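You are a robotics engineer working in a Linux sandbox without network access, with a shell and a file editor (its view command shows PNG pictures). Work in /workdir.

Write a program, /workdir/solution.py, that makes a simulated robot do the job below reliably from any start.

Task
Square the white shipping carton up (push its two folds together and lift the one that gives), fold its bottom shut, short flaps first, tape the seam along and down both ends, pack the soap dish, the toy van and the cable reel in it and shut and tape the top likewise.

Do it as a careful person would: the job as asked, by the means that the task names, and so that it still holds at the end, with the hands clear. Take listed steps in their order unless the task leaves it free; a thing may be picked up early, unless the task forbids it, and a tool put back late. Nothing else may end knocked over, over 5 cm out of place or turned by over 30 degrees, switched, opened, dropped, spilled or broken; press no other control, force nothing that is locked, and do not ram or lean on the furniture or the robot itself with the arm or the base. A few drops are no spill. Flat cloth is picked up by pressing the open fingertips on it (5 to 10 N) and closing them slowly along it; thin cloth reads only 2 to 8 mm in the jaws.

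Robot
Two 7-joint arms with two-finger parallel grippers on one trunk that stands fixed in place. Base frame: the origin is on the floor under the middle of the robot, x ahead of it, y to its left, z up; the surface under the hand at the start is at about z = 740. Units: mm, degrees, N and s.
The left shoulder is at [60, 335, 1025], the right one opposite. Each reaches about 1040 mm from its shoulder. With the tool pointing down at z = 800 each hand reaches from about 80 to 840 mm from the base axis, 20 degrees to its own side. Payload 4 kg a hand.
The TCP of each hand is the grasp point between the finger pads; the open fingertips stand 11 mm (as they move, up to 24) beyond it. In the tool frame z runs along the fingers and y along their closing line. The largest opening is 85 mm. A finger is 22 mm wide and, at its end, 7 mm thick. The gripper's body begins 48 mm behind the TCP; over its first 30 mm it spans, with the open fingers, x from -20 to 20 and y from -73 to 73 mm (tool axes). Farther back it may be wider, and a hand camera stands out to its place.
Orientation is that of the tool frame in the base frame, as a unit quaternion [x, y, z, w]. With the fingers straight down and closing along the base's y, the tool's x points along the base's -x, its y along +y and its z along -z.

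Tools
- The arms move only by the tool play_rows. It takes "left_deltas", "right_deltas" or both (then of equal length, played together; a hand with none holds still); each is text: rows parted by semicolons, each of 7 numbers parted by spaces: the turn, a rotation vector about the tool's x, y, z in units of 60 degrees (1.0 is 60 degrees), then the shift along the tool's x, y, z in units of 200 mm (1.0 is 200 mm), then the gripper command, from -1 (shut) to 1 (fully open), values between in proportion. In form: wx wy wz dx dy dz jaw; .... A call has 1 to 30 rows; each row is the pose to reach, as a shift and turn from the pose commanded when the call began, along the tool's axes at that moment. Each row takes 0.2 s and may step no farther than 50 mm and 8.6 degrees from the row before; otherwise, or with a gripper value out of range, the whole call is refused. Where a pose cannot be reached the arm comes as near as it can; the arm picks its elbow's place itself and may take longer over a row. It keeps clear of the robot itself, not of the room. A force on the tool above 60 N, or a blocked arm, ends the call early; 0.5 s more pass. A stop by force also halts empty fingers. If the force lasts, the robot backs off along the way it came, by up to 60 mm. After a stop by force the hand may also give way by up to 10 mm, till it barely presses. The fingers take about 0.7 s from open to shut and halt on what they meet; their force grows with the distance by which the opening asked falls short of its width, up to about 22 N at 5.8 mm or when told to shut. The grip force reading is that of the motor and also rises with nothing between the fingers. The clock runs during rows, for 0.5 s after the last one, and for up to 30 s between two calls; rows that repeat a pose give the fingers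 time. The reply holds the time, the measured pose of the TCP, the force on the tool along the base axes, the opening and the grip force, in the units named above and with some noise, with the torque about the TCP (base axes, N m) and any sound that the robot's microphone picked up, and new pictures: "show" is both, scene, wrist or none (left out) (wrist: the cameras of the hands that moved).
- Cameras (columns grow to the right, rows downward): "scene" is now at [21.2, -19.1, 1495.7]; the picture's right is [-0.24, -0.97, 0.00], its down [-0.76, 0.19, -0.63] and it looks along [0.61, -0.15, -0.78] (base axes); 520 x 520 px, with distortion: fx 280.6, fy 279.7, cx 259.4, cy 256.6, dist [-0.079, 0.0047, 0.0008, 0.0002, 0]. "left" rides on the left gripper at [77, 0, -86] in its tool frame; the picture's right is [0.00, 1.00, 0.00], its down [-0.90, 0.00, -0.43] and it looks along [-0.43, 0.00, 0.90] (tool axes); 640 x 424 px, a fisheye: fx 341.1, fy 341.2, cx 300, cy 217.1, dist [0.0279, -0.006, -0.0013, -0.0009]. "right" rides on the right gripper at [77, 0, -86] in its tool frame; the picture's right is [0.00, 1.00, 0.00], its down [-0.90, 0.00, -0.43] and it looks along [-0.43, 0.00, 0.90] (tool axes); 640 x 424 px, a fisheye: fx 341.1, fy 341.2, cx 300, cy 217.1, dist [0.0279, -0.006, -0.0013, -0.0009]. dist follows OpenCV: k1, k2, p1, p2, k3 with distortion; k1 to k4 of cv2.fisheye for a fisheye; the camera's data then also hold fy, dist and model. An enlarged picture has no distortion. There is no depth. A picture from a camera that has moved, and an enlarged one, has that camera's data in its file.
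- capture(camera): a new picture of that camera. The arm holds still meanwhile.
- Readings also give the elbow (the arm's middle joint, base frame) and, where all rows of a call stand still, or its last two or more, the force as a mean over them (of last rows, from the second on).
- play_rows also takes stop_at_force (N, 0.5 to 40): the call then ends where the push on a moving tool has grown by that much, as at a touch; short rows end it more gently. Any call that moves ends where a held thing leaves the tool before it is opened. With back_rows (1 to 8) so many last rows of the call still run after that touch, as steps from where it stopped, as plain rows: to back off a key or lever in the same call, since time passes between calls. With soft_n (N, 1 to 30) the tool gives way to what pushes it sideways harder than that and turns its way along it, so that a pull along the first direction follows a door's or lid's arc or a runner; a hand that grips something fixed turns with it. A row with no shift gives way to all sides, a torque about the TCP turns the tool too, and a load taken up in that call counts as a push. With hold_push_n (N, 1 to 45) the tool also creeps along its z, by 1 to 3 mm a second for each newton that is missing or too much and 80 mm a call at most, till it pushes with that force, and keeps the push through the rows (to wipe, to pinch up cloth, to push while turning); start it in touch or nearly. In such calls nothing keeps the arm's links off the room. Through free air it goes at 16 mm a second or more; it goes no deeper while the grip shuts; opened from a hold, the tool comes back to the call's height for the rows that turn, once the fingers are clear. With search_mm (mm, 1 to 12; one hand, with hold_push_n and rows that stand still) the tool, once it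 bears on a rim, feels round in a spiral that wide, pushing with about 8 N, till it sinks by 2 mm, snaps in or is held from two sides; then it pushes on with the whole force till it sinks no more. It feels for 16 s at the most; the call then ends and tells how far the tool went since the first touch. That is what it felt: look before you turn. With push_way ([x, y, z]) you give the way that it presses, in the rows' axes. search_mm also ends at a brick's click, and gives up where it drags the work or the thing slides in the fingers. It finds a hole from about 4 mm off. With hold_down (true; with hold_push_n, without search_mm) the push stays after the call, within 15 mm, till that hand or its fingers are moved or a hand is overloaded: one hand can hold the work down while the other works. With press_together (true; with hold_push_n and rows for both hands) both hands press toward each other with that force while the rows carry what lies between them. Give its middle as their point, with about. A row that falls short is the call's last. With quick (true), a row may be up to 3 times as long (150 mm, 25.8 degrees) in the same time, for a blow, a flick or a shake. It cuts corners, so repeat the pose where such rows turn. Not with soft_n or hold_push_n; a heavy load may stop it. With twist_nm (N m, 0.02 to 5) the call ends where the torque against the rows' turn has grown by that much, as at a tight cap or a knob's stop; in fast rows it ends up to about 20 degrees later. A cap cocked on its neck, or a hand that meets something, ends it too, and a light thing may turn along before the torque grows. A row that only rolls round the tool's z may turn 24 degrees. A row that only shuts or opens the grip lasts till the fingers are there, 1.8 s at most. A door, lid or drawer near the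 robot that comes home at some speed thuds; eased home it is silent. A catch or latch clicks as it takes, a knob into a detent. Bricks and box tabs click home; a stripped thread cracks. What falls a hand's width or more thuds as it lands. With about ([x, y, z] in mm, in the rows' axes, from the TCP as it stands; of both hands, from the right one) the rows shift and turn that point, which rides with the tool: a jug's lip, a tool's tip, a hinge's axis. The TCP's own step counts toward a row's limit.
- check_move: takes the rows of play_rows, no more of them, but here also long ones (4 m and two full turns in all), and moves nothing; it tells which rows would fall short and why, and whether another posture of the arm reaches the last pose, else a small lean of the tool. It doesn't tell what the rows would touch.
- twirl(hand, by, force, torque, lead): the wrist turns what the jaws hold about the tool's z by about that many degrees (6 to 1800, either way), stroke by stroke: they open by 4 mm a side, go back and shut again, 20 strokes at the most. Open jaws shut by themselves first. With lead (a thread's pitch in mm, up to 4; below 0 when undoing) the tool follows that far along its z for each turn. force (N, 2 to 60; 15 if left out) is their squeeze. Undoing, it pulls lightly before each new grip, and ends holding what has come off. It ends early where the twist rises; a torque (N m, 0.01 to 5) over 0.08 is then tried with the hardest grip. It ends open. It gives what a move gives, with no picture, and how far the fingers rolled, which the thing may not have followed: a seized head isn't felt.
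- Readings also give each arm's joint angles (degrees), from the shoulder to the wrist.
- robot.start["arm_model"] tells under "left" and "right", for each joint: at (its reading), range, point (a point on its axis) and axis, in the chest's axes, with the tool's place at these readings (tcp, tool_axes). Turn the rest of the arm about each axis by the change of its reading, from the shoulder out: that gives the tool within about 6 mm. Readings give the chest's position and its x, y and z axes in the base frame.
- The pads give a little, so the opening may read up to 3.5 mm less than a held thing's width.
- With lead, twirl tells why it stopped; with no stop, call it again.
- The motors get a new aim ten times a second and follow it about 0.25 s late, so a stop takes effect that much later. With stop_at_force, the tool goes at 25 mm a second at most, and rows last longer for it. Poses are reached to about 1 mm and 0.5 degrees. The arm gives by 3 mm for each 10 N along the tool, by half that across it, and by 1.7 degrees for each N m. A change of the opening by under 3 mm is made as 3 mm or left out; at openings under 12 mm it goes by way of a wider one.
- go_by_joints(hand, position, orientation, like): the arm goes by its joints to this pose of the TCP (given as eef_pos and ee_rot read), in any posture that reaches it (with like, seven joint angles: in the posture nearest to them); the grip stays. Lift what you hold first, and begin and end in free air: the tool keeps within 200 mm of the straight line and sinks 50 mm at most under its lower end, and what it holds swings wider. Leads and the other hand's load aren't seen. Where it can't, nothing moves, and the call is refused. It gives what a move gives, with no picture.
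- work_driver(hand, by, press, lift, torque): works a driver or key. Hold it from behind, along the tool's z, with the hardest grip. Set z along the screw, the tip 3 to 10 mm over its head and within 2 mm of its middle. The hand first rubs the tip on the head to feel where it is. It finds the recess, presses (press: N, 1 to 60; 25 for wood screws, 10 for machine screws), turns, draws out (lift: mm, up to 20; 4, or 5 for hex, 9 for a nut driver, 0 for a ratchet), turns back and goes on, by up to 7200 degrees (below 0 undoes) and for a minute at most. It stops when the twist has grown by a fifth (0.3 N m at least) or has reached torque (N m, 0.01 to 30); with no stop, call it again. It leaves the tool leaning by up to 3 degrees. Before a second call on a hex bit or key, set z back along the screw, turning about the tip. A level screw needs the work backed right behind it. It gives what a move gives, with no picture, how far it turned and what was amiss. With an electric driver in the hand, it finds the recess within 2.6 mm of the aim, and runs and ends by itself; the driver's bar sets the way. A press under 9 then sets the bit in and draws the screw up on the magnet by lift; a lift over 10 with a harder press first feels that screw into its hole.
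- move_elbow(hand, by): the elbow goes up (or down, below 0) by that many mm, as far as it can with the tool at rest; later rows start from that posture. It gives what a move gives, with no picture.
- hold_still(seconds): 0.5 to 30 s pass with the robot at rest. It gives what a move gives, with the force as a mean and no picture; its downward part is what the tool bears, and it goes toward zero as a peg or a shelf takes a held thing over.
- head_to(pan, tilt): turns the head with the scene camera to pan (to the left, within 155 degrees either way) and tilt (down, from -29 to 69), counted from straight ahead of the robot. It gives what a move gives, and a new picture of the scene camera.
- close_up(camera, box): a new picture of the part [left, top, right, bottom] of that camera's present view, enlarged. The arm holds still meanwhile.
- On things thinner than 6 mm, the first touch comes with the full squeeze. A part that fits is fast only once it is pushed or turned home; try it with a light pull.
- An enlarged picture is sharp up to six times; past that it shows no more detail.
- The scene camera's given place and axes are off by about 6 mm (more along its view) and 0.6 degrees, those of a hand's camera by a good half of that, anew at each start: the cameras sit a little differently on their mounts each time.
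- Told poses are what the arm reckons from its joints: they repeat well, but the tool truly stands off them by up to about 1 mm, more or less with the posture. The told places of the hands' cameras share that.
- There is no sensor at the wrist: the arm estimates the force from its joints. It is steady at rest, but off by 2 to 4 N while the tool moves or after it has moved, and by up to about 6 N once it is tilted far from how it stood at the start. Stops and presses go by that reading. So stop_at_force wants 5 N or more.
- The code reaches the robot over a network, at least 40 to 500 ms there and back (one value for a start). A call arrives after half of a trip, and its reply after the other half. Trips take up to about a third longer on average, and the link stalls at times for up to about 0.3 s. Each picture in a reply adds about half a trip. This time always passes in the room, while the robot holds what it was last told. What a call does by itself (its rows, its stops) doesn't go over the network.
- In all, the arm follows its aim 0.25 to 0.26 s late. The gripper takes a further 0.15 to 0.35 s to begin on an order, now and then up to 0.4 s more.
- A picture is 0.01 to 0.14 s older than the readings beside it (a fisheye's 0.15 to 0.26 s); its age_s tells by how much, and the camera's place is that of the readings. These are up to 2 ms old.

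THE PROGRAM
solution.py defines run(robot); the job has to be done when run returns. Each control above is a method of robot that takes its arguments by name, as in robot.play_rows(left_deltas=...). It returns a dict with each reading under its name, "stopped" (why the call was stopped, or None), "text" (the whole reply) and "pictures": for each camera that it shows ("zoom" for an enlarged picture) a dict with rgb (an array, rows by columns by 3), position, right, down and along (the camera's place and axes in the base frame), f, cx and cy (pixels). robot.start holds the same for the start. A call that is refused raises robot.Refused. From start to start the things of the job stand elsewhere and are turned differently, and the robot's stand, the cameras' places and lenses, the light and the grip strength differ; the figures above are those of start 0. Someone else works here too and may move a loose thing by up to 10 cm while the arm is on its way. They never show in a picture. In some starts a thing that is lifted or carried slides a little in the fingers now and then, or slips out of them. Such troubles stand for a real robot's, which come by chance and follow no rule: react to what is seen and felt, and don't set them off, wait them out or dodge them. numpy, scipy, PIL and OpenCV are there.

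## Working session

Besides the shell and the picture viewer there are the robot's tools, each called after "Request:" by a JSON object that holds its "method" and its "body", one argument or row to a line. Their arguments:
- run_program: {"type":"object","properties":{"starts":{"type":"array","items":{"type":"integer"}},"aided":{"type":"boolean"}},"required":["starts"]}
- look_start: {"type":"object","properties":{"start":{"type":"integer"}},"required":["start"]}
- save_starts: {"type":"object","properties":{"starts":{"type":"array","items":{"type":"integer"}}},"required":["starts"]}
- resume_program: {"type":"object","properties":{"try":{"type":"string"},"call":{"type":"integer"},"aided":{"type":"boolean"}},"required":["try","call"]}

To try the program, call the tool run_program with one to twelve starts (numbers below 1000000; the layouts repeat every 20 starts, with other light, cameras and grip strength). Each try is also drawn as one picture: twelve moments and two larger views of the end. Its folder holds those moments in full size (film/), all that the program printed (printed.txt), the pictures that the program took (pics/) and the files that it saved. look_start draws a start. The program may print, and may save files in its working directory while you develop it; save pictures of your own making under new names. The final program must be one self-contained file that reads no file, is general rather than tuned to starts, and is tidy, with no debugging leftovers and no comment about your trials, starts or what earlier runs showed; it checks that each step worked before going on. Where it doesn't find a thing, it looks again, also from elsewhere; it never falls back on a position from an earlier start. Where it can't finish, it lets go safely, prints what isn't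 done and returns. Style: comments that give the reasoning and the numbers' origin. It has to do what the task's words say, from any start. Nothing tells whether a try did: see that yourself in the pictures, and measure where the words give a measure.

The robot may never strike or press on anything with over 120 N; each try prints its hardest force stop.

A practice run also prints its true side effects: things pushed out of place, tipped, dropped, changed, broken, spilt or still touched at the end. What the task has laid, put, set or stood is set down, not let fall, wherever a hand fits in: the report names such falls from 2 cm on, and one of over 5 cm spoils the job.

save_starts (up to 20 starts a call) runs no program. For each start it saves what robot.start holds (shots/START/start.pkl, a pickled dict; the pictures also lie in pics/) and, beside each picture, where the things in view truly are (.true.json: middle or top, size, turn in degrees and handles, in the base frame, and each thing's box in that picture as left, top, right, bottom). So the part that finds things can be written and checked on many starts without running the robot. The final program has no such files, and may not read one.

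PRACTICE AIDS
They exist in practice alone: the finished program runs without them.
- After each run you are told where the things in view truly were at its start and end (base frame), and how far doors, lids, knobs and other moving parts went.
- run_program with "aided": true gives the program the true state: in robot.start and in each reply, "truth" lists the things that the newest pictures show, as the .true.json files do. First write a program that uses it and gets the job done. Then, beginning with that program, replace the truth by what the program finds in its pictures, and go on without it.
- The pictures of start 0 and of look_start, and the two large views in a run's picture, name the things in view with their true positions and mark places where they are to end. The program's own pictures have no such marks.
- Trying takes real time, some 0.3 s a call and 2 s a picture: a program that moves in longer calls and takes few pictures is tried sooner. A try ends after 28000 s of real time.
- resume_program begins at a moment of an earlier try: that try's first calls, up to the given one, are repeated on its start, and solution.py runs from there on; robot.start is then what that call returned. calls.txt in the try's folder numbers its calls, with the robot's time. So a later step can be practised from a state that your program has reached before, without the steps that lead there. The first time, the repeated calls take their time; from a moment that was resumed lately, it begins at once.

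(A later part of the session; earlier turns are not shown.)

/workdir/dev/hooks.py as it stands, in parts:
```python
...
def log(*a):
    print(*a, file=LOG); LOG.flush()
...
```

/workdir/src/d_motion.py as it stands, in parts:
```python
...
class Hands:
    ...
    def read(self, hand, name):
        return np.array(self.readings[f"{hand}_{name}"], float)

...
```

```bash
cd /workdir && cat src/d_motion.py
```

```text
# ---------------------------------------------------------------- motion

Pose = namedtuple("Pose", "position axes opening")      # of a hand's TCP

SHOULDER = {"left": vec(60, 335, 1025), "right": vec(60, -335, 1025)}
HIGH = TABLE + 310      # here the fingers clear the open carton (243) and the leaflet (265)
PAD = 11                # half a finger's width
ROW_TIME, ROW_TURN, ROWS = 0.2, 8.3, 30     # the limits of play_rows, less a margin
WRIST, REACH = 310, 690     # from the wrist to the TCP, and to the shoulder (735 when straight)
# The hand high up at its own side, the elbow up and outward. Both arms' joints read alike.
USUAL_JOINTS = (-38, 6, -32, 82, 4, 95, 0)


def fingertip(opening):
    """How far the fingertips stand beyond the TCP. They swing on links of 57 mm."""
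    return np.sqrt(57 ** 2 - max(opening / 2 - 6.3, 0) ** 2) - 33


def tips_at(point, axes, opening=0, edge=0):
    """The pose with the fingertips at a point: their middle, or with edge = +1 or -1
    their edge on the camera's side or on the other."""
    return Pose(point - axes @ vec(edge * PAD, 0, fingertip(opening)), axes, opening)


def leaning(toward, tilt, camera):
    """Tool axes: fingers down, the wrist leaning one way, the camera on a given side."""
    c, s = cos_sin(tilt)
    return tool_axes(-Z * c - toward * s, camera)


def moved(pose, by):
    return pose._replace(position=pose.position + by)


def all_moved(poses, by):
    return {hand: moved(pose, by) for hand, pose in poses.items()}


def apart(pose, other):
    """In mm and in degrees."""
    return (np.linalg.norm(other.position - pose.position),
            np.linalg.norm(turn_of(pose.axes.T @ other.axes)))


def lifted(hand, pose, height):
    """The pose raised to a height, and drawn in as far as the arm's reach calls for."""
    pose = moved(pose, Z * max(0, height - pose.position[2]))
    x, y, z = pose.position - WRIST * pose.axes[:, 2] - SHOULDER[hand]
    excess = np.hypot(x, y) - np.sqrt(max(REACH ** 2 - z ** 2, 0))
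    return moved(pose, -max(0, excess) * unit(vec(x, y, 0)))


def strain(hand, pose, nearest):
    """By how many mm the wrist is too near its shoulder, or too far from it. The elbow meets
    its stop at 240."""
    distance = np.linalg.norm(pose.position - WRIST * pose.axes[:, 2] - SHOULDER[hand])
    return max(0, nearest - distance, distance - REACH)


def looking_at(hand, x, y):
    """The open hand high above a spot of the table, or aslant if that's out of reach."""
    spot = vec(max(x, 360), y, TABLE)
    above = lifted(hand, Pose(spot, tool_axes(-Z, X), 85), TABLE + 380)
    return {hand: above._replace(axes=tool_axes(spot - above.position, X))}


def camera_side(hand, point, wanted):
    """The heading next to the wanted one that a hand's camera can take at a point.
    The last joint meets its stops where the camera faces the arm's own shoulder."""
    off = wrap(wanted - heading_of(SHOULDER[hand] - point))
    return wanted + np.copysign(max(0, 35 - abs(off)), off)


def between(start, end, speed, roll=0):
    """A function from 0..1 to the poses on the way, and the rows that the way needs.
    Of the two ways to roll the hand about its fingers it takes the one nearer to roll."""
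    _, _, z, w = Rotation.from_matrix(start.axes.T @ end.axes).as_quat()
    roll += wrap(np.degrees(2 * np.arctan2(z, w)) - roll)
    swing = turn_of(start.axes.T @ end.axes @ turn_by(-roll * Z))
    shift = end.position - start.position
    rows = max(np.linalg.norm(shift) / (speed * ROW_TIME),
               np.hypot(np.linalg.norm(swing), roll) / ROW_TURN)

    def pose_at(t):
        axes = start.axes @ turn_by(t * swing) @ turn_by(t * roll * Z)
        return Pose(start.position + t * shift, axes, end.opening)

    return pose_at, max(1, int(np.ceil(rows - 1e-3)))


class Hands:
    """Moves the hands from pose to pose, and keeps the robot's latest readings."""

    def __init__(self, robot):
        self.robot, self.readings = robot, dict(robot.start)
        self.aim = {hand: self.pose(hand) for hand in HANDS}    # as last commanded
        self.laden = set()      # the hands that hold something in their jaws
        self.heard = ""         # all sounds so far
        self.camera_error = {hand: self.calibrate(hand) for hand in HANDS}
        self.camera_error["scene"] = vec(0, 0, 0)

    def calibrate(self, hand):
        """A hand's camera may sit 10 mm off its told place. The open fingers in its first
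        picture show by how much, along that picture's axes."""
        view, fingers = View(self.robot.start["pictures"][hand]), Fingers(self.pose(hand))
        shift, share = refine([view], fingers, refine([view], fingers, vec(0, 0, 0))[0])
        return view.axes @ fingers.hand.axes @ shift * (share > fingers.enough)

    def call(self, control, **arguments):
        try:
            reply = getattr(self.robot, control)(**arguments)
        except self.robot.Refused as refusal:
            raise Trouble(f"{control} was refused: {refusal}") from refusal
        self.readings.update(reply)
        self.heard += "".join(re.findall(r"heard:(.*)", reply["text"]))
        return reply

    def read(self, hand, name):
        return np.array(self.readings[f"{hand}_{name}"], float)

    def pose(self, hand):
        axes = Rotation.from_quat(self.read(hand, "ee_rot")).as_matrix()
        return Pose(self.read(hand, "eef_pos"), axes, float(self.read(hand, "grip_width")))

    def held_back(self, hand):
        """How far the hand stands off its aim. The arm is a spring of about 1.6 N/mm."""
        return self.read(hand, "eef_pos") - self.aim[hand].position

    def resync(self, *hands):
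        for hand in hands:
            self.aim[hand] = self.pose(hand)._replace(opening=self.aim[hand].opening)

    def wait(self, seconds):
        self.call("hold_still", seconds=seconds)

    def look(self, *cameras):
        self.wait(0.5)      # a picture is up to 0.26 s older than its camera's place
        return [View(self.call("capture", camera=name)["pictures"][name], self.camera_error[name])
                for name in cameras]

    def rows_through(self, stations):
        used = [hand for hand in HANDS if any(hand in s for s in stations if isinstance(s, dict))]
        rows, speed = [{hand: self.aim[hand] for hand in used}], 200
        for station in stations:
            if isinstance(station, dict):
                ways = {hand: between(pose, station.get(hand, pose), speed)
                        for hand, pose in rows[-1].items()}
                count = max(needed for _, needed in ways.values())
                rows += [{hand: pose_at((k + 1) / count) for hand, (pose_at, _) in ways.items()}
                         for k in range(count)]
            else:
                speed = station
        return rows[1:]

    def deltas(self, hand, rows):
        start = self.aim[hand]
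        return ";".join(" ".join(f"{value:.5f}" for value in (
            *turn_of(start.axes.T @ row[hand].axes) / 60,
            *(row[hand].position - start.position) @ start.axes / 200,
            np.clip(row[hand].opening / 42.5 - 1, -1, 1))) for row in rows)

    def go(self, *stations, **options):
        """Moves through stations, each a dict of poses by hand. A number among them sets
        the speed in mm/s from there on. Returns whether stop_at_force ended the move."""
        rows = self.rows_through(stations)
        while rows:
            batch = rows[:ROWS]
            deltas = {f"{hand}_deltas": self.deltas(hand, batch) for hand in batch[0]}
            reply = self.call("play_rows", **deltas, **options)
            self.aim.update(batch[-1])
            stop = reply["stopped"] or "".join(re.findall(r".*out of reach.*", reply["text"]))
            if not stop:
                rows = rows[ROWS:]
                continue
            self.resync(*HANDS)     # a stop makes the measured poses the commanded ones
            if "as much as was asked" in stop:
                return True
            if "left the tool" not in stop:
                raise (OutOfReach if "out of reach" in stop else Trouble)(stop)
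            if any(f"{hand} hand" in stop for hand in self.laden):
                raise Trouble(stop)
            # Half-open fingers that stop pressing on card are taken for a lost grip.
            rows = self.rows_through(rows[int(re.search(r"row (\d+)", stop)[1]) - 1:])
        return False

    def grip(self, hand, opening):
        """Opens or shuts a hand, and returns the opening that it came to."""
        self.go({hand: self.aim[hand]._replace(opening=opening)})
        self.wait(0.5)
        return self.pose(hand).opening

    def pose_from(self, hand, joints):
        """The pose that goes with some joint angles, by the robot's own model of the arm."""
        arm = self.robot.start["arm_model"][hand]
        position, axes = np.array(arm["tcp"]), np.transpose(arm["tool_axes"])
        for k in reversed(range(len(joints))):
            turn = turn_by(np.multiply(arm["axis"][k], joints[k] - arm["at"][k]))
            position, axes = arm["point"][k] + turn @ (position - arm["point"][k]), turn @ axes
        chest = np.transpose(self.readings["chest axes"])
        return Pose(self.readings["chest position"] + chest @ position, chest @ axes,
                    self.aim[hand].opening)

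    def turned_over(self, hand):
        """Whether the rows have taken the shoulder, and the wrist, half a turn round."""
        return abs(self.read(hand, "joint angles")[[0, 4]]) > 90

    def unwind(self, hand, height=HIGH + 100):
        """Leads an arm that the rows have wound up back to its usual posture, above the table.

        go_by_joints may find no long way, least of all past a straight wrist. So it gets
        steps of 12 degrees, and after a refusal the next one.
        """
        with suppress(OutOfReach):
            self.go(240, {hand: lifted(hand, self.aim[hand], height)})
        start = self.read(hand, "joint angles")
        steps = int(abs(start - USUAL_JOINTS).max() / 12) + 1
        for joints in np.linspace(start, USUAL_JOINTS, steps + 1)[1:]:
            pose, stop = self.pose_from(hand, joints), None
            with suppress(Trouble):
                stop = self.call("go_by_joints", hand=hand, position=pose.position.tolist(),
                                 orientation=Rotation.from_matrix(pose.axes).as_quat().tolist(),
                                 like=joints.tolist())["stopped"]
                self.aim[hand] = pose
            if stop:
                self.resync(*HANDS)
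                raise Trouble(stop)

    def roll_needed(self, hand, goal):
        """The roll to a pose that doesn't take the camera past the last joint's stops."""
        def rolled(pose, elbow):
            x, y, _ = (elbow - pose.position) @ pose.axes
            return -heading_of((x, y)) % 360

        usual_elbow = SHOULDER[hand] * vec(2.5, 1.15, 1.3)      # above it, a little out
        return rolled(goal, usual_elbow) - rolled(self.aim[hand], self.read(hand, "elbow"))

    def way_over(self, goals, height, roll=None):
        """Stations up to a height, across, and down to the goals."""
        up = {hand: lifted(hand, self.aim[hand], height) for hand in goals}
        ways = {hand: between(up[hand], lifted(hand, goal, height), 235,
                              roll or self.roll_needed(hand, goal)) for hand, goal in goals.items()}
        count = max(needed for _, needed in ways.values())
        return [up, *({hand: pose_at((k + 1) / count) for hand, (pose_at, _) in ways.items()}
                      for k in range(count)), goals]

    def travel(self, goals, height=HIGH):
        """Takes the hands to their goals; by way of a safe height, unless these are near."""
        near = all(max(apart(self.aim[hand], goal)) < 30 for hand, goal in goals.items())
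        try:
            self.go(240, *([goals] if near else self.way_over(goals, height)))
        except OutOfReach:      # a joint has met its stop
            for hand in goals:
                self.unwind(hand, max(height, HIGH) + 60)
            self.go(240, *self.way_over(goals, height))
        # After a stop the robot's own aim isn't quite known. In free air it shows.
        for hand in goals:
            mm, degrees = apart(self.pose(hand), self.aim[hand])
            if mm > 2.5 or degrees > 1.5:
                self.wait(0.5)
                self.resync(hand)
                self.go({hand: goals[hand]})

    def park(self, *hands):
        """Out of the head camera's way and of each other's, and in the usual posture."""
        self.travel({hand: self.pose_from(hand, USUAL_JOINTS) for hand in hands})
        for hand in hands:
            if abs(self.read(hand, "joint angles") - USUAL_JOINTS).max() > 30:
                self.unwind(hand)

    def retreat(self):
        """Draws each hand back along its fingers, which frees it from any contact."""
        with suppress(OutOfReach):
            self.go(60, {hand: moved(pose, -40 * pose.axes[:, 2])
                         for hand, pose in self.aim.items()})
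```

```bash
cd /workdir && awk '/== 14/,0' runs/060_start101/log.txt | cut -c1-200
```

```text
== 14 tape the top
307 t724 travel | L p[390 391 1150] e[0.6 0.3 -0.2] F[-1.5 -2.4 -0.5] M[0.5 -0.2 0.0] w0 q[-9 4 1 83 1 95 4] | R p[390 -390 1151] e[1.1 1.5 0.8] F[-0.5 -0.2 0.8] M[0.1 -0.1 0.0] w0 q[-66 32 -100 81 32
308 t725 unwind | L p[390 391 1150] e[0.5 -0.1 -0.0] F[-1.7 -2.5 -0.7] M[0.5 -0.2 0.1] w0 q[-9 4 1 83 1 95 4]
309 t727 JOINTS left [390 391 1150] [-18 5 -9 83 2 95 3]
310 t728 JOINTS left [390 391 1150] [-25 5 -17 82 2 95 2]
311 t730 JOINTS left [390 391 1151] [-37 6 -31 82 4 95 -0]
312 t731 unwind | R p[390 -390 1151] e[1.0 1.4 0.4] F[-0.4 -0.2 0.8] M[0.1 -0.1 0.0] w0 q[-66 32 -100 81 32 105 -34]
313 t732 JOINTS right [390 -381 1136] [-62 25 -86 81 25 102 -26]
314 t734 JOINTS right [389 -378 1128] [-56 22 -75 82 21 101 -21]
315 t736 JOINTS right [388 -378 1124] [-51 18 -63 82 16 100 -15]
316 t737 JOINTS right [388 -380 1128] [-46 14 -52 82 12 98 -10]
317 t739 JOINTS right [388 -384 1136] [-40 10 -40 82 8 97 -5]
318 t740 JOINTS right [389 -391 1150] [-39 6 -33 82 4 95 0]
319 t747 travel | L p[406 425 962] e[-0.2 0.4 0.0] F[-1.0 -0.8 -0.5] M[0.3 -0.2 -0.0] w85 q[-27 13 -14 109 4 58 -163]
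  LOC 40 tape gun 1 guess [447 437 354] seen [449.5 437.4 354.6] 1.00
322 t750 travel | L p[408 424 962] e[0.3 -0.1 0.1] F[-0.7 0.4 -1.0] M[0.1 -0.2 0.0] w55 q[-27 13 -14 108 4 58 -163]
323 t759 come_down | L p[408 425 772] e[0.2 0.4 0.2] F[-0.4 0.2 0.0] M[0.1 -0.0 0.1] w55 q[-13 34 4 123 -5 23 -154]
324 t761 grip | L p[408 424 772] e[0.1 0.3 0.2] F[-0.4 -0.5 0.2] M[0.0 -0.1 0.1] w22 q[-13 34 4 123 -5 23 -154]
326 t765 fetch | L p[408 424 922] e[0.2 -0.1 0.4] F[-1.4 1.0 -5.7] M[-0.1 0.1 0.0] w22 q[-9 16 8 113 -3 52 -156]
327 t769 travel | L p[380 120 1150] e[0.0 0.5 -0.2] F[-0.9 -1.8 -4.5] M[0.6 0.1 0.1] w22 q[18 10 -20 76 4 94 -142]
328 t770 travel | R p[389 -391 1150] e[-0.3 0.1 -0.4] F[-0.3 0.4 -0.4] M[-0.1 -0.2 -0.1] w0 q[-38 6 -33 82 4 95 0]
  GUN None model centre [407.8 81.8 1121.9] [406.8 85.8 1147.0]
  LOC 41 tape gun 1 guess [0 0 20 0] seen [11.4 -1.6 38.4 -9.4] 0.87
332 t780 travel | L p[267 -75 1094] e[0.6 0.5 0.4] F[-2.2 -1.9 -2.7] M[0.2 -0.1 0.5] w22 q[9 -7 -67 123 58 26 -72]
333 t783 travel | R p[460 106 989] e[-0.4 0.3 0.8] F[-1.3 0.0 1.7] M[-0.1 -0.1 -0.0] w85 q[31 48 -42 55 30 87 -22]
  LOC 42 Box 53.5 90 50 1 guess [410 60 42] seen [399.9 57.8 42.4] 0.76
336 t788 hold_down | R p[451 104 862] e[0.7 0.4 9.2] F[-3.1 -2.9 16.7] M[-0.2 -0.1 0.1] w63 q[29 53 -41 70 34 68 -27]
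337 t791 lay_strip | L p[253 -84 982] e[0.2 -0.1 0.4] F[-2.6 0.6 -3.0] M[0.0 -0.1 0.2] w22 q[-34 -38 -92 134 63 -12 -91]
338 t793 roll | L p[268 -70 984] e[0.6 0.3 0.0] F[-3.1 -1.4 -3.4] M[0.2 -0.3 0.6] w22 q[-36 -39 -88 136 63 -17 -87]
339 t794 roll | L p[268 -68 984] e[0.1 0.7 0.9] F[-2.9 -1.5 -2.3] M[0.3 -0.3 0.5] w22 q[-36 -39 -88 136 63 -17 -86]
340 t795 roll | L p[270 -68 984] e[0.1 0.2 0.2] F[-2.0 0.0 -3.3] M[0.1 -0.2 0.2] w22 q[-36 -39 -88 136 63 -18 -86]
341 t796 roll | L p[271 -66 983] e[-0.4 0.1 -0.1] F[-2.4 -0.5 -3.9] M[0.1 -0.2 0.3] w22 q[-37 -39 -88 136 62 -18 -86]
342 t797 roll | L p[273 -64 984] e[0.4 1.1 0.8] F[-3.2 -0.6 -4.2] M[0.1 -0.4 0.4] w22 q[-37 -39 -87 137 62 -19 -85]
343 t798 roll | L p[275 -63 984] e[0.4 0.5 0.3] F[-3.2 -0.9 -3.5] M[0.1 -0.3 0.4] w22 q[-37 -39 -87 137 62 -19 -85]
344 t799 roll | L p[276 -61 983] e[0.3 1.0 -0.1] F[-1.9 -0.9 -4.5] M[-0.0 -0.4 0.4] w22 q[-38 -39 -87 137 62 -20 -84]
345 t800 roll | L p[278 -60 984] e[0.6 0.9 0.7] F[-4.4 -1.3 -4.1] M[0.0 -0.4 0.6] w22 q[-38 -40 -86 137 63 -21 -85]
346 t801 roll | L p[278 -60 984] e[-0.6 -0.3 0.1] F[-3.5 -1.4 -4.7] M[-0.2 -0.2 0.5] w22 q[-38 -40 -86 137 63 -21 -85]
347 t802 roll | L p[280 -58 984] e[-0.7 -0.2 0.3] F[-4.4 -3.5 -3.5] M[-0.3 0.1 0.5] w22 q[-39 -40 -85 138 63 -22 -84]
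348 t804 roll | L p[280 -57 984] e[-1.5 -0.4 0.2] F[-4.7 -3.3 -4.5] M[-0.5 0.1 0.5] w22 q[-39 -40 -85 138 62 -23 -84]
349 t805 roll | L p[282 -56 984] e[-1.0 -0.8 0.7] F[-5.6 -3.8 -3.6] M[-0.4 0.2 0.5] w22 q[-39 -40 -85 138 62 -24 -83]
   TEXT 350 heard: rip
350 t806 roll | L p[283 -55 984] e[-1.5 -1.0 0.7] F[-6.3 -4.9 -2.7] M[-0.4 0.4 0.6] w22 q[-39 -40 -84 138 62 -24 -83]
   TEXT 351 heard: rip
351 t807 roll | L p[284 -54 1004] e[-1.6 -0.9 0.0] F[-6.1 -2.6 -5.2] M[-0.5 0.3 0.5] w22 q[-35 -33 -84 136 67 -16 -85]
   TEXT 352 heard: rip
352 t809 roll | L p[285 -53 1023] e[-0.9 -0.4 0.2] F[-3.8 -3.7 -5.3] M[-0.3 0.4 0.5] w23 q[-30 -25 -84 134 72 -6 -88]
353 t812 lay_strip | L p[273 -65 1046] e[0.7 1.0 0.3] F[-2.9 -0.7 -3.4] M[-0.0 -0.1 0.3] w22 q[-27 -18 -99 128 67 20 -80]
354 t814 roll | L p[267 -71 1035] e[0.6 0.6 -0.0] F[-2.1 0.3 -2.4] M[0.1 0.1 0.3] w22 q[-29 -21 -100 128 67 17 -82]
355 t815 roll | L p[266 -70 1033] e[0.1 1.1 -0.0] F[-1.5 -2.0 -3.2] M[0.3 0.0 0.4] w22 q[-29 -22 -100 128 67 16 -82]
356 t816 roll | L p[268 -69 1033] e[1.0 1.4 0.6] F[-2.7 -1.1 -3.3] M[0.2 -0.1 0.4] w22 q[-29 -22 -99 129 67 16 -83]
357 t817 roll | L p[267 -69 1030] e[-0.2 1.5 -0.2] F[-2.0 0.3 -3.3] M[0.0 -0.1 0.2] w22 q[-29 -22 -99 129 68 15 -83]
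358 t818 roll | L p[268 -69 1030] e[0.3 0.7 0.4] F[-1.9 -0.1 -3.4] M[-0.0 -0.1 0.2] w22 q[-30 -23 -99 129 68 15 -83]
359 t819 roll | L p[268 -68 1028] e[0.3 1.3 0.7] F[-2.0 -1.4 -3.4] M[0.1 -0.1 0.5] w22 q[-30 -23 -99 129 68 14 -84]
   TEXT 360 heard: rip
360 t820 roll | L p[268 -68 1027] e[-0.3 1.3 0.6] F[-2.9 -0.5 1.6] M[0.3 -0.2 0.5] w22 q[-30 -24 -99 129 68 14 -84]
   TEXT 361 heard: rip
361 t822 roll | L p[283 -54 1026] e[-0.9 1.2 0.8] F[-3.8 -2.2 0.6] M[0.5 -0.5 0.5] w22 q[-30 -25 -94 132 74 9 -87]
   TEXT 362 heard: rip
362 t824 roll | L p[298 -41 1026] e[-0.5 1.3 1.2] F[-3.3 -0.7 -0.2] M[0.2 -0.2 0.5] w22 q[-30 -27 -88 133 77 2 -88]
363 t825 roll | L p[313 -27 1026] e[0.2 1.1 1.3] F[-3.8 -2.2 -1.3] M[0.3 -0.4 0.6] w22 q[-32 -31 -81 135 77 -7 -85]
   TEXT 364 heard: rip
364 t826 roll | L p[313 -27 1025] e[-0.3 0.7 1.9] F[-2.7 -1.9 3.3] M[0.5 -0.4 0.4] w22 q[-33 -33 -81 135 76 -8 -84]
365 t830 lay_strip | R p[438 -89 923] e[-0.9 -0.2 -0.1] F[0.2 1.2 0.4] M[0.0 0.2 -0.1] w71 q[2 34 -48 96 28 63 -16]
   TEXT 366 heard: rip, rip
366 t833 roll | L p[353 9 1040] e[-0.1 0.9 2.3] F[-4.1 -1.4 4.8] M[0.3 -0.7 0.6] w22 q[-36 -24 -68 136 79 -20 -78]
   TEXT 367 heard: rip
367 t836 roll | L p[399 51 1050] e[0.2 1.3 2.4] F[-5.4 -1.5 6.4] M[0.3 -0.5 0.6] w22 q[-39 -8 -58 134 91 -28 -79]
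   TEXT 368 heard: rip
368 t839 roll | L p[444 93 1052] e[-1.2 0.2 3.3] F[-5.5 -1.8 8.3] M[-0.0 -0.3 0.7] w22 q[-43 6 -51 127 105 -35 -87]
   TEXT 369 heard: rip
369 t842 roll | L p[490 135 1043] e[-1.5 0.3 3.1] F[-5.0 -1.7 7.2] M[-0.2 0.1 0.8] w22 q[-44 21 -46 118 118 -42 -97]
   TEXT 370 heard: rip
370 t845 roll | L p[534 174 1024] e[-1.1 -0.1 2.4] F[-4.2 -1.5 6.2] M[-0.3 0.5 0.7] w22 q[-42 34 -39 107 125 -52 -105]
371 t847 lay_strip | R p[348 10 923] e[-0.1 -0.1 -0.2] F[-0.5 -0.1 0.7] M[0.1 -0.1 0.1] w71 q[19 34 -48 96 28 62 -33]
372 t850 hold_down | R p[347 12 862] e[-0.9 0.9 9.7] F[-3.9 -4.3 21.1] M[-0.1 -0.1 -0.0] w62 q[22 39 -44 101 33 54 -38]
373 t852 roll | L p[552 192 1020] e[-1.7 0.3 2.2] F[-4.4 -1.6 5.2] M[-0.2 0.3 0.8] w22 q[-42 38 -38 102 128 -55 -108]
374 t856 lay_strip | L p[615 248 962] e[-0.1 0.9 -0.1] F[-4.5 1.2 -2.4] M[0.4 -0.5 0.8] w22 q[-39 57 -32 82 133 -70 -119]
375 t857 roll | L p[612 245 966] e[0.0 0.8 0.3] F[-4.0 0.1 -5.1] M[0.2 -0.4 0.8] w22 q[-39 56 -32 83 132 -69 -119]
376 t858 roll | L p[610 244 967] e[-0.6 0.8 0.5] F[-3.0 -0.2 -6.7] M[0.0 -0.4 0.6] w22 q[-39 56 -32 84 132 -69 -119]
377 t859 roll | L p[609 243 966] e[-0.1 1.1 -0.3] F[-2.5 0.8 -6.0] M[0.0 -0.3 0.5] w22 q[-39 56 -32 84 132 -69 -118]
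378 t860 roll | L p[608 241 966] e[-0.0 0.4 0.1] F[-2.7 0.3 -4.3] M[0.3 -0.3 0.6] w22 q[-39 56 -32 84 132 -69 -118]
379 t862 roll | L p[607 240 966] e[0.9 1.3 -0.3] F[-2.4 0.5 -4.0] M[0.4 -0.5 0.7] w22 q[-39 56 -32 85 132 -68 -118]
380 t863 roll | L p[606 240 966] e[1.0 2.2 0.2] F[-1.9 0.9 -3.7] M[0.6 -0.6 0.8] w22 q[-40 55 -32 85 132 -68 -118]
381 t864 roll | L p[605 239 966] e[1.5 2.7 -0.1] F[-0.4 2.5 -3.9] M[0.6 -0.6 0.7] w22 q[-40 55 -32 86 132 -68 -117]
   TEXT 382 heard: snap, rip
382 t865 roll | L p[603 238 966] e[1.7 2.8 0.2] F[0.4 2.6 -3.6] M[0.7 -0.7 0.6] w22 q[-40 55 -32 86 132 -67 -117]
   TEXT 383 heard: rip
383 t867 roll | L p[602 238 948] e[1.9 3.7 -0.0] F[-0.1 2.9 -1.6] M[0.9 -0.7 0.6] w23 q[-40 57 -33 87 132 -66 -115]
   TEXT 384 heard: rip
384 t868 roll | L p[602 237 930] e[2.2 3.4 0.4] F[-0.4 4.3 -1.6] M[0.9 -0.8 0.7] w23 q[-39 58 -32 87 132 -65 -114]
   TEXT 385 heard: snap, rip, snap
385 t871 lay_strip | L p[564 201 1105] e[0.5 1.5 -0.4] F[-2.7 0.7 -4.0] M[0.1 -0.3 0.6] w22 q[-42 23 -38 98 131 -56 -111]
386 t873 lay_strip | R p[348 11 943] e[-0.1 0.2 -0.0] F[0.7 0.5 0.6] M[-0.0 0.1 -0.1] w71 q[19 32 -48 94 26 65 -31]
387 t876 travel | R p[389 -391 1150] e[-0.5 -0.2 -0.1] F[-0.1 1.1 -0.3] M[-0.1 -0.0 0.0] w71 q[-36 6 -30 82 4 95 0]
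388 t883 put_back | L p[454 421 908] e[-0.1 1.2 -1.0] F[0.7 -1.7 -4.3] M[0.2 0.4 0.1] w22 q[3 23 22 106 169 -53 30]
389 t890 put_back | L p[408 425 773] e[0.0 0.8 0.7] F[0.7 -0.8 0.9] M[-0.1 0.1 0.0] w22 q[-1 35 19 123 155 -25 45]
390 t891 grip | L p[408 426 772] e[0.0 1.3 -0.3] F[0.2 -0.6 0.3] M[0.0 0.0 -0.0] w55 q[-2 35 18 123 155 -26 46]
392 t895 unwind | L p[408 425 1150] e[-0.3 1.1 0.0] F[0.5 -1.1 -1.3] M[0.1 0.1 0.1] w55 q[21 7 43 82 175 -93 26]
393 t896 JOINTS left [488 390 1160] [16 7 37 81 164 -82 25]
394 t898 JOINTS left [561 359 1192] [15 7 36 82 154 -70 24]
395 t900 JOINTS left [622 340 1244] [10 7 29 82 143 -58 22]
396 t902 JOINTS left [670 337 1303] [10 7 28 82 132 -47 20]
397 t903 JOINTS left [703 354 1364] [4 7 21 82 121 -35 19]
398 t905 JOINTS left [720 388 1415] [3 7 20 82 109 -23 18]
399 t907 JOINTS left [722 437 1450] [-2 6 14 82 99 -12 16]
400 t908 JOINTS left [712 490 1461] [-8 6 7 82 89 0 14]
401 t910 JOINTS left [692 542 1448] [-8 6 6 82 79 12 11]
402 t912 JOINTS left [664 582 1413] [-13 6 -0 82 68 23 10]
403 t913 JOINTS left [629 602 1361] [-18 6 -7 82 57 36 9]
404 t915 JOINTS left [590 600 1300] [-23 6 -13 82 46 48 7]
405 t917 JOINTS left [546 572 1240] [-23 6 -13 82 35 59 6]
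406 t918 JOINTS left [497 524 1191] [-28 6 -20 82 25 71 4]
407 t920 JOINTS left [445 461 1160] [-28 5 -20 82 14 82 3]
408 t922 JOINTS left [389 391 1151] [-37 6 -31 82 4 95 0]
409 t929 travel | L p[511 159 974] e[-0.4 -0.3 0.7] F[-1.9 -0.3 -0.8] M[0.1 -0.3 0.0] w85 q[-4 36 -30 76 4 78 -65] | R p[288 -46 973] e[0.8 -0.8 -0.2] F[-0.4 0.3 1.4] M[-0.1 0.0 -0.0] w85 q[2 8 -56 11
  LOC 43 Box 53.5 90 90 2 guess [400 58 42] seen [414.6 68.5 43.2] 0.60
-- done 14 call 412 t930 
== 15 take the hands away
413 t939 travel | L p[389 391 1151] e[-0.0 0.1 0.4] F[-0.7 -2.0 -0.7] M[0.3 -0.1 -0.0] w85 q[-37 6 -30 82 4 95 0] | R p[389 -391 1151] e[-0.2 -0.6 0.3] F[-0.8 -0.2 0.0] M[0.1 -0.1 0.1] w85 q[-38 6 -31
-- done 15 call 413 t939 
END t939
```

```bash
cd /workdir && for s in 109 116; do echo "##### $s"; awk '/== 14/,/TROUBLE/' runs/060_start$s/log.txt | cut -c1-170 | tail -32; done
```

```text
##### 109
385 t866 roll | L p[406 50 1058] e[0.1 -0.3 3.5] F[-0.1 0.1 10.1] M[0.1 -0.3 0.1] w22 q[119 -29 66 137 101 21 -85]
386 t869 roll | L p[454 93 1059] e[0.4 -0.3 2.6] F[-0.5 -0.2 4.0] M[-0.5 -0.2 0.1] w22 q[118 -48 73 130 74 21 -48]
387 t870 roll | L p[454 92 1059] e[0.2 -0.9 4.3] F[0.5 1.6 10.1] M[-0.2 -0.0 -0.1] w22 q[118 -48 73 130 74 21 -49]
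388 t873 roll | L p[501 136 1050] e[-0.3 0.0 2.9] F[2.6 -0.2 9.9] M[-0.1 0.5 -0.2] w22 q[120 -69 72 120 60 35 -29]
389 t876 roll | L p[545 176 1031] e[-0.8 -0.8 2.9] F[-0.1 0.2 7.5] M[-0.7 0.5 0.1] w22 q[121 -83 72 109 52 46 -18]
390 t878 lay_strip | R p[358 14 923] e[0.2 0.6 -0.4] F[-0.6 -2.6 -1.0] M[0.2 -0.2 0.1] w70 q[27 31 -33 95 19 60 -24]
391 t880 hold_down | R p[360 13 862] e[1.7 -0.2 9.0] F[-2.9 -5.7 17.8] M[-0.2 -0.1 -0.1] w63 q[30 36 -30 100 23 51 -27]
392 t882 roll | L p[564 193 1027] e[-1.1 -0.9 3.0] F[-0.3 -2.2 7.3] M[-0.3 0.5 0.1] w22 q[121 -86 71 104 50 50 -14]
393 t886 lay_strip | L p[628 250 966] e[0.0 -0.5 -0.1] F[3.4 -1.9 -1.3] M[0.3 -0.2 -0.2] w22 q[124 -99 72 84 41 63 -3]
394 t887 roll | L p[626 248 970] e[0.9 -0.1 -0.1] F[2.1 -0.4 -3.3] M[0.1 -0.2 -0.2] w22 q[124 -99 72 84 41 63 -4]
395 t888 roll | L p[625 247 970] e[0.9 0.6 -0.2] F[2.6 0.2 0.4] M[0.6 -0.2 -0.3] w22 q[124 -99 72 85 41 63 -4]
396 t890 roll | L p[623 245 970] e[0.7 -0.1 -0.7] F[4.4 0.1 -0.5] M[0.5 -0.1 -0.5] w22 q[124 -99 72 85 41 62 -4]
397 t890 roll | L p[621 244 970] e[0.3 -0.1 -0.3] F[4.7 0.0 -1.5] M[0.3 -0.2 -0.4] w22 q[124 -99 72 86 41 62 -4]
398 t892 roll | L p[620 242 970] e[0.7 -0.2 -0.1] F[2.1 0.7 0.0] M[0.5 -0.4 -0.2] w22 q[124 -99 73 86 41 62 -5]
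399 t893 roll | L p[619 241 970] e[1.2 0.3 -0.1] F[2.8 2.3 -0.6] M[0.2 -0.2 -0.3] w22 q[124 -99 73 87 41 61 -5]
400 t894 roll | L p[617 240 969] e[0.8 0.5 -1.0] F[4.3 1.4 -2.0] M[0.3 -0.3 -0.3] w22 q[124 -99 73 87 42 61 -5]
401 t895 roll | L p[615 239 970] e[0.4 0.9 0.1] F[4.6 1.8 -2.2] M[0.4 -0.5 -0.1] w22 q[124 -98 73 88 42 61 -5]
402 t896 roll | L p[615 239 970] e[1.6 1.8 -0.5] F[5.4 3.0 -2.2] M[0.4 -0.6 -0.3] w22 q[124 -98 73 88 42 60 -5]
403 t897 roll | L p[614 238 970] e[2.4 2.4 -0.7] F[6.3 4.3 -2.7] M[0.4 -0.7 -0.2] w22 q[123 -98 73 89 42 60 -5]
404 t898 roll | L p[614 238 970] e[3.3 3.0 -0.1] F[6.6 5.3 -2.1] M[0.5 -0.8 -0.2] w22 q[123 -98 73 89 42 60 -5]
405 t899 roll | L p[613 237 970] e[3.6 3.8 0.0] F[7.3 5.0 -1.4] M[0.8 -0.8 -0.2] w22 q[123 -98 73 89 42 59 -6]
406 t900 roll | L p[612 237 970] e[4.1 5.0 -0.5] F[8.7 7.5 -0.4] M[0.9 -0.9 -0.2] w22 q[123 -98 73 90 43 59 -6]
407 t902 roll | L p[612 237 953] e[3.2 3.5 0.5] F[7.8 5.2 0.4] M[0.9 -0.9 -0.1] w22 q[123 -100 74 90 43 59 -4]
408 t903 roll | L p[612 236 933] e[3.2 3.2 -0.1] F[7.2 5.0 2.4] M[1.1 -0.8 -0.1] w22 q[123 -102 76 90 44 59 -3]
409 t905 cut | L p[596 222 951] e[2.6 2.6 -1.2] F[6.7 3.0 -3.6] M[0.4 -0.8 -0.0] w22 q[122 -97 75 97 49 54 -6]
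410 t907 cut | L p[579 206 968] e[2.9 2.3 -0.7] F[6.7 3.2 -4.0] M[0.6 -1.0 -0.1] w22 q[121 -91 76 104 54 48 -10]
411 t909 cut | L p[566 195 980] e[3.6 4.0 0.8] F[6.8 6.1 -1.1] M[0.5 -1.1 -0.0] w22 q[120 -86 76 110 58 44 -14]
412 t910 cut | L p[554 184 988] e[4.7 4.5 1.2] F[10.3 6.5 -2.5] M[0.3 -0.9 -0.4] w22 q[120 -82 77 114 62 40 -17]
413 t912 cut | L p[542 173 995] e[5.8 5.3 3.2] F[11.5 8.2 4.1] M[0.9 -0.8 -0.1] w23 q[120 -77 77 118 66 37 -22]
414 t915 lay_strip | L p[570 197 1113] e[1.1 0.3 0.0] F[2.3 0.3 -4.1] M[0.1 -0.0 -0.1] w22 q[122 -72 64 101 51 54 -13]
415 t917 lay_strip | R p[359 13 944] e[0.7 -0.3 0.5] F[0.1 -1.3 -0.9] M[0.0 0.2 0.1] w68 q[26 30 -34 93 18 63 -23]
!! TROUBLE 415 run:1796 attempt:1692 tape:1441 lay_strip:1411 the tape was not cut
##### 116
381 t886 roll | L p[333 -7 1040] e[0.1 0.4 1.3] F[-0.9 0.7 1.7] M[-0.2 -0.1 -0.5] w22 q[-26 -17 -72 138 34 -10 -36]
382 t887 roll | L p[334 -7 1039] e[0.6 -0.0 2.4] F[0.0 -0.1 4.3] M[0.2 -0.0 -0.5] w22 q[-27 -17 -73 138 34 -10 -36]
383 t890 roll | L p[380 34 1051] e[0.8 -0.2 2.3] F[1.3 1.5 1.8] M[-0.5 0.0 -0.6] w22 q[1 -6 -29 138 70 -18 -63]
384 t891 roll | L p[380 33 1050] e[0.6 -1.0 3.5] F[0.7 2.0 4.5] M[-0.2 -0.1 -0.5] w22 q[1 -6 -30 138 70 -18 -62]
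385 t894 roll | L p[427 77 1052] e[0.5 -0.2 3.2] F[1.3 0.7 5.5] M[-0.7 0.5 -0.7] w22 q[-7 2 -16 132 93 -38 -77]
386 t898 roll | L p[473 118 1044] e[0.4 -0.0 3.5] F[-0.5 2.7 5.2] M[-1.3 0.7 -0.6] w22 q[-15 14 -10 124 102 -54 -84]
387 t900 roll | L p[517 157 1025] e[0.4 -1.1 2.9] F[-0.2 1.8 5.5] M[-1.0 0.8 -0.4] w22 q[-20 26 -8 114 106 -65 -90]
388 t903 lay_strip | R p[339 4 923] e[0.7 0.4 -0.1] F[0.0 1.5 1.0] M[-0.2 0.2 0.0] w70 q[26 29 -34 99 19 58 -26]
389 t905 hold_down | R p[338 4 863] e[0.4 0.5 9.8] F[-7.3 -0.2 25.0] M[-0.8 -0.1 0.1] w62 q[29 34 -31 104 23 49 -29]
390 t907 roll | L p[535 175 1022] e[-0.7 -0.4 3.2] F[-1.1 3.2 4.2] M[-1.1 1.1 -0.5] w22 q[-21 30 -7 109 109 -68 -93]
391 t912 lay_strip | L p[598 231 963] e[0.3 0.3 0.7] F[-0.6 3.6 -5.8] M[-0.6 0.2 -0.7] w22 q[-24 50 -5 90 112 -81 -104]
392 t913 roll | L p[595 228 968] e[0.5 0.1 1.0] F[0.1 4.3 -5.7] M[-0.4 0.2 -0.9] w22 q[-24 49 -5 91 112 -80 -104]
393 t914 roll | L p[594 228 967] e[1.0 1.0 0.2] F[-0.4 4.6 -6.4] M[-0.5 0.0 -0.7] w22 q[-24 49 -5 91 112 -80 -104]
394 t915 roll | L p[593 226 968] e[1.4 1.0 1.1] F[-0.4 4.7 -5.9] M[-0.4 0.1 -0.7] w22 q[-24 49 -5 92 112 -80 -104]
395 t916 roll | L p[592 226 967] e[1.4 1.5 0.5] F[1.4 5.9 -6.4] M[-0.4 -0.1 -0.7] w22 q[-24 48 -5 92 112 -80 -103]
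396 t917 roll | L p[590 225 968] e[1.8 1.9 1.3] F[2.5 6.4 -6.2] M[-0.0 -0.1 -0.5] w22 q[-24 48 -5 93 112 -80 -103]
397 t918 roll | L p[589 225 967] e[2.2 3.2 0.8] F[2.8 6.3 -5.6] M[-0.1 -0.2 -0.6] w22 q[-24 48 -5 93 112 -79 -102]
398 t920 roll | L p[588 224 968] e[2.6 3.8 1.3] F[3.9 7.8 -5.8] M[0.0 -0.2 -0.7] w22 q[-24 47 -5 94 112 -79 -102]
399 t921 roll | L p[588 223 967] e[3.7 4.4 0.7] F[4.9 8.5 -5.7] M[0.0 -0.3 -0.5] w22 q[-24 47 -5 94 112 -79 -102]
400 t922 roll | L p[586 223 967] e[3.7 5.3 0.2] F[5.6 10.2 -5.9] M[0.2 -0.6 -0.6] w22 q[-24 47 -5 95 111 -78 -101]
401 t923 roll | L p[588 223 950] e[3.5 4.6 1.3] F[3.0 8.4 -4.3] M[0.1 -0.4 -0.4] w22 q[-24 49 -5 94 111 -78 -100]
402 t925 roll | L p[588 223 931] e[3.4 4.4 1.7] F[2.7 7.8 -3.9] M[0.2 -0.2 -0.3] w22 q[-24 51 -5 94 111 -77 -98]
403 t926 roll | L p[586 223 931] e[3.7 5.6 1.3] F[3.8 8.4 -4.5] M[0.3 -0.6 -0.3] w22 q[-24 51 -5 95 111 -77 -97]
404 t928 cut | L p[572 208 948] e[2.4 2.6 0.2] F[3.1 6.7 -7.4] M[-0.2 -0.4 -0.6] w22 q[-23 44 -5 102 110 -71 -91]
405 t930 cut | L p[555 194 964] e[2.7 3.5 0.3] F[4.6 5.3 -6.8] M[0.2 -0.5 -0.4] w22 q[-21 37 -5 108 108 -65 -85]
406 t932 cut | L p[542 182 975] e[3.9 4.4 1.1] F[5.0 6.9 -5.2] M[0.3 -0.7 -0.2] w22 q[-20 32 -6 113 105 -60 -80]
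407 t933 cut | L p[531 173 982] e[4.6 5.8 1.6] F[7.0 8.8 -3.3] M[0.3 -0.6 -0.5] w22 q[-18 28 -7 118 102 -56 -76]
408 t935 cut | L p[521 163 988] e[6.3 7.6 2.9] F[8.7 9.9 -1.2] M[0.3 -0.7 -0.4] w22 q[-17 24 -7 121 100 -52 -71]
409 t936 cut | L p[509 152 995] e[7.4 7.9 6.0] F[10.4 11.6 5.9] M[0.5 -0.7 -0.5] w22 q[-15 20 -8 125 96 -48 -66]
410 t940 lay_strip | L p[546 185 1107] e[-0.4 0.3 0.7] F[1.4 3.3 -6.9] M[-0.4 0.3 -0.8] w22 q[-17 16 -4 104 115 -65 -98]
411 t942 lay_strip | R p[338 3 943] e[0.4 0.0 -0.3] F[1.1 4.7 -0.6] M[-0.6 0.3 0.2] w70 q[25 27 -36 97 18 62 -25]
!! TROUBLE 411 run:1796 attempt:1692 tape:1441 lay_strip:1411 the tape was not cut
```

```bash
cd /workdir && cat > dev/rips.py <<'EOF'
"""rips.py RUN.. : for each strip, the sounds by call from the holder's first press to the end"""
import sys,glob,re
for run in sys.argv[1:]:
  for r in sorted(glob.glob(f'/workdir/runs/{run}_*'),key=lambda r:int(r.split('start')[-1])):
    try: L=open(r+'/log.txt').read().split('\n')
    except: continue
    out=None; pend=''; holds=0
    for l in L:
        m=re.match(r'\s+TEXT \d+ .*heard: ([a-z, ]*)',l)
        if m: pend=''.join({'rip':'r','snap':'S'}.get(w.strip(),'?') for w in m[1].split(',')); continue
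        m=re.match(r'(\d+) t\d+ (\w+) \| (\w)',l)
        if 'TROUBLE' in l and out is not None:
            print(r.split('/')[-1],out,'!!',l[-40:]); out=None; continue
        if not m: continue
        w=m[2]
        if w=='hold_down' and out is None: out=''
        elif out is not None:
            if w=='roll': out+=('('+pend+')' if len(pend)>1 else pend or '.')
            elif w=='cut': out+='c'+pend
            elif w=='lay_strip': out+=('['+pend+']' if pend else '')+(' ' if not out.endswith(' ') else '')
            elif w=='hold_down': out+='H'+pend
            else: print(r.split('/')[-1],out); out=None
        pend=''
EOF
python3 dev/rips.py 060 056
```

```text
060_start98  .......rrr ....rrrr rrrrr Hr .......rrrccS 
060_start98  ......rrr ......rrrr r(rr)rrr Hr ......rrrccS 
060_start101  ........rrr .......rrrr (rr)rrrr Hr .......rrrccS 
060_start101  ............rrr ......rrr.r (rr)rrrr H. .......(Sr)rr[SrS] 
060_start102  .......rrr .....rrrr (rr)rrrr Hr ........r.rccS 
060_start102  ........r..r .....rrrr (rr)rrrr Hr .......rrrccS 
060_start108  ......rrr ......rrrr (rr)rrrr Hr .......rrrccS 
060_start108  ........rrr .....rrrr (rr)rrrr Hr ........rrrccS 
060_start109  .........rrr .....rrrr (rr)rrrr Hr ......rrrccS 
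060_start109  ............... ........... ........ H. ...............ccccc  !! 1441 lay_strip:1411 the tape was not cut
060_start109  ............rrr .....rrrr r(rr)rrr Hr ......rrrccS 
060_start110  ......rrr ......rrrr (rr)rrrr Hr[r] ......rrrccS 
060_start110  .......rrr .....rrrr (rr)rrrr Hr[r] ...r..rrccS 
060_start111  ....rrr .....rrrr r(rr)rrr Hr .....rrrccS 
060_start111  ..........rrr ......rrrr (rr)rrrr Hr .......rrrcSrSrSr[S] 
060_start112  .....rrr ......rrrr (rr)rrrr Hr[r] .....rrrccS 
060_start112  ......rrr .....rrrr r(rr)rrr Hr[r] .....rrrccS 
060_start113  .....rrr ......rrrr r(rr)rrr Hr .....rrrccS 
060_start113  ......rrr .......rrrr r(rr)rrr Hr .....rrrccS 
060_start114  .........rr ....rrrr r(rr)rrr Hr ....rrrccS 
060_start114  ............rrr ......rrrr r(rr)rrr Hr ..r..rrccS 
060_start115  ......rrr ......rrrr (rr)rrrr Hr ......rrrccS 
060_start115  ......rrr .....rrrr r(rr)rrr Hr ......rrrccS 
060_start116  ......rrr .......rrrr r(rr)rrr Hr[r] ......rrrccS 
060_start116  ............. ............... ........ H. ............cccccc  !! 1441 lay_strip:1411 the tape was not cut
060_start116  ........rrr .......rrrr r(rr)rrr Hr[r] .....rrrccS 
056_start84  ....rrr ......rrrr r(rr)rrr Hr .....rrrccS 
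056_start84  .............rrr .......rrrr (rr)rrrr Hr .....rrrccS 
056_start85  ....rrr .....rrrr r(rr)rrr Hr .....rrrccS 
056_start85  ......rrr ....rrrr r(rr)rrr Hr ....rrrccS 
056_start86  .....rrr .....rrrr r(rr)rrr Hr[r] .....rrrccS 
056_start86  ......rrr .....rrrr r(rr)rrr Hr ......rrrccS 
056_start87  ..r...rr .....rrrr (rr)rrrr Hr[r] ........rrrccS 
056_start87  ......rrr ......rrrr r(rr)rrr Hr[r] .....rrrccS 
056_start88  .....rrr .....rrrr r(rr)rrr Hr ........rrrccS 
056_start88  ......rrr .....rrrr r(rr)rrr Hr[r] .....rrrccS 
056_start89  .....rrr ......rrrr (rr)rrrr Hr[r] ......rrrccS 
056_start89  ......rrr .......rrrr (rr)rrrr Hr .......rrrccS 
056_start90  .........rrr ....rrrr (rr)rrrr Hr ........rrrccS 
056_start90  ..............rrr .....rrrr (rr)rrrr Hr ......rrrccS 
056_start91  .....rrr .......rrrr r(rr)rrr Hr[r] ...r.rrccS 
056_start91  ......rrr ........rrrr (rr)rrrr Hr ...rrrccS 
056_start92  .....rrr ....rrrr r(rr)rrr Hr .....rrrccS 
056_start92  ..........r..r ......rrrr (rr)rrrr Hr ....rrrccS 
056_start93  .............rr ..rrrr r(rr)rrr Hr ..............rrrccS 
056_start93  .....r(Sr)r .......(Sr).. ..(Sr)rrr Hr ...rrrccS 
056_start93  ......rrr .....rrrr r(rr)rrr Hr .......rrrccSrSrS 
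056_start94  ......rrr ......rrrr (rr)rrrr Hr ......rrrccS 
056_start94  ......r...r .....rrrr r(rr)rrr Hr .......rrrccS 
056_start95  .......rrr .....r..rr (rr)rrrr Hr ......r.rccS 
```

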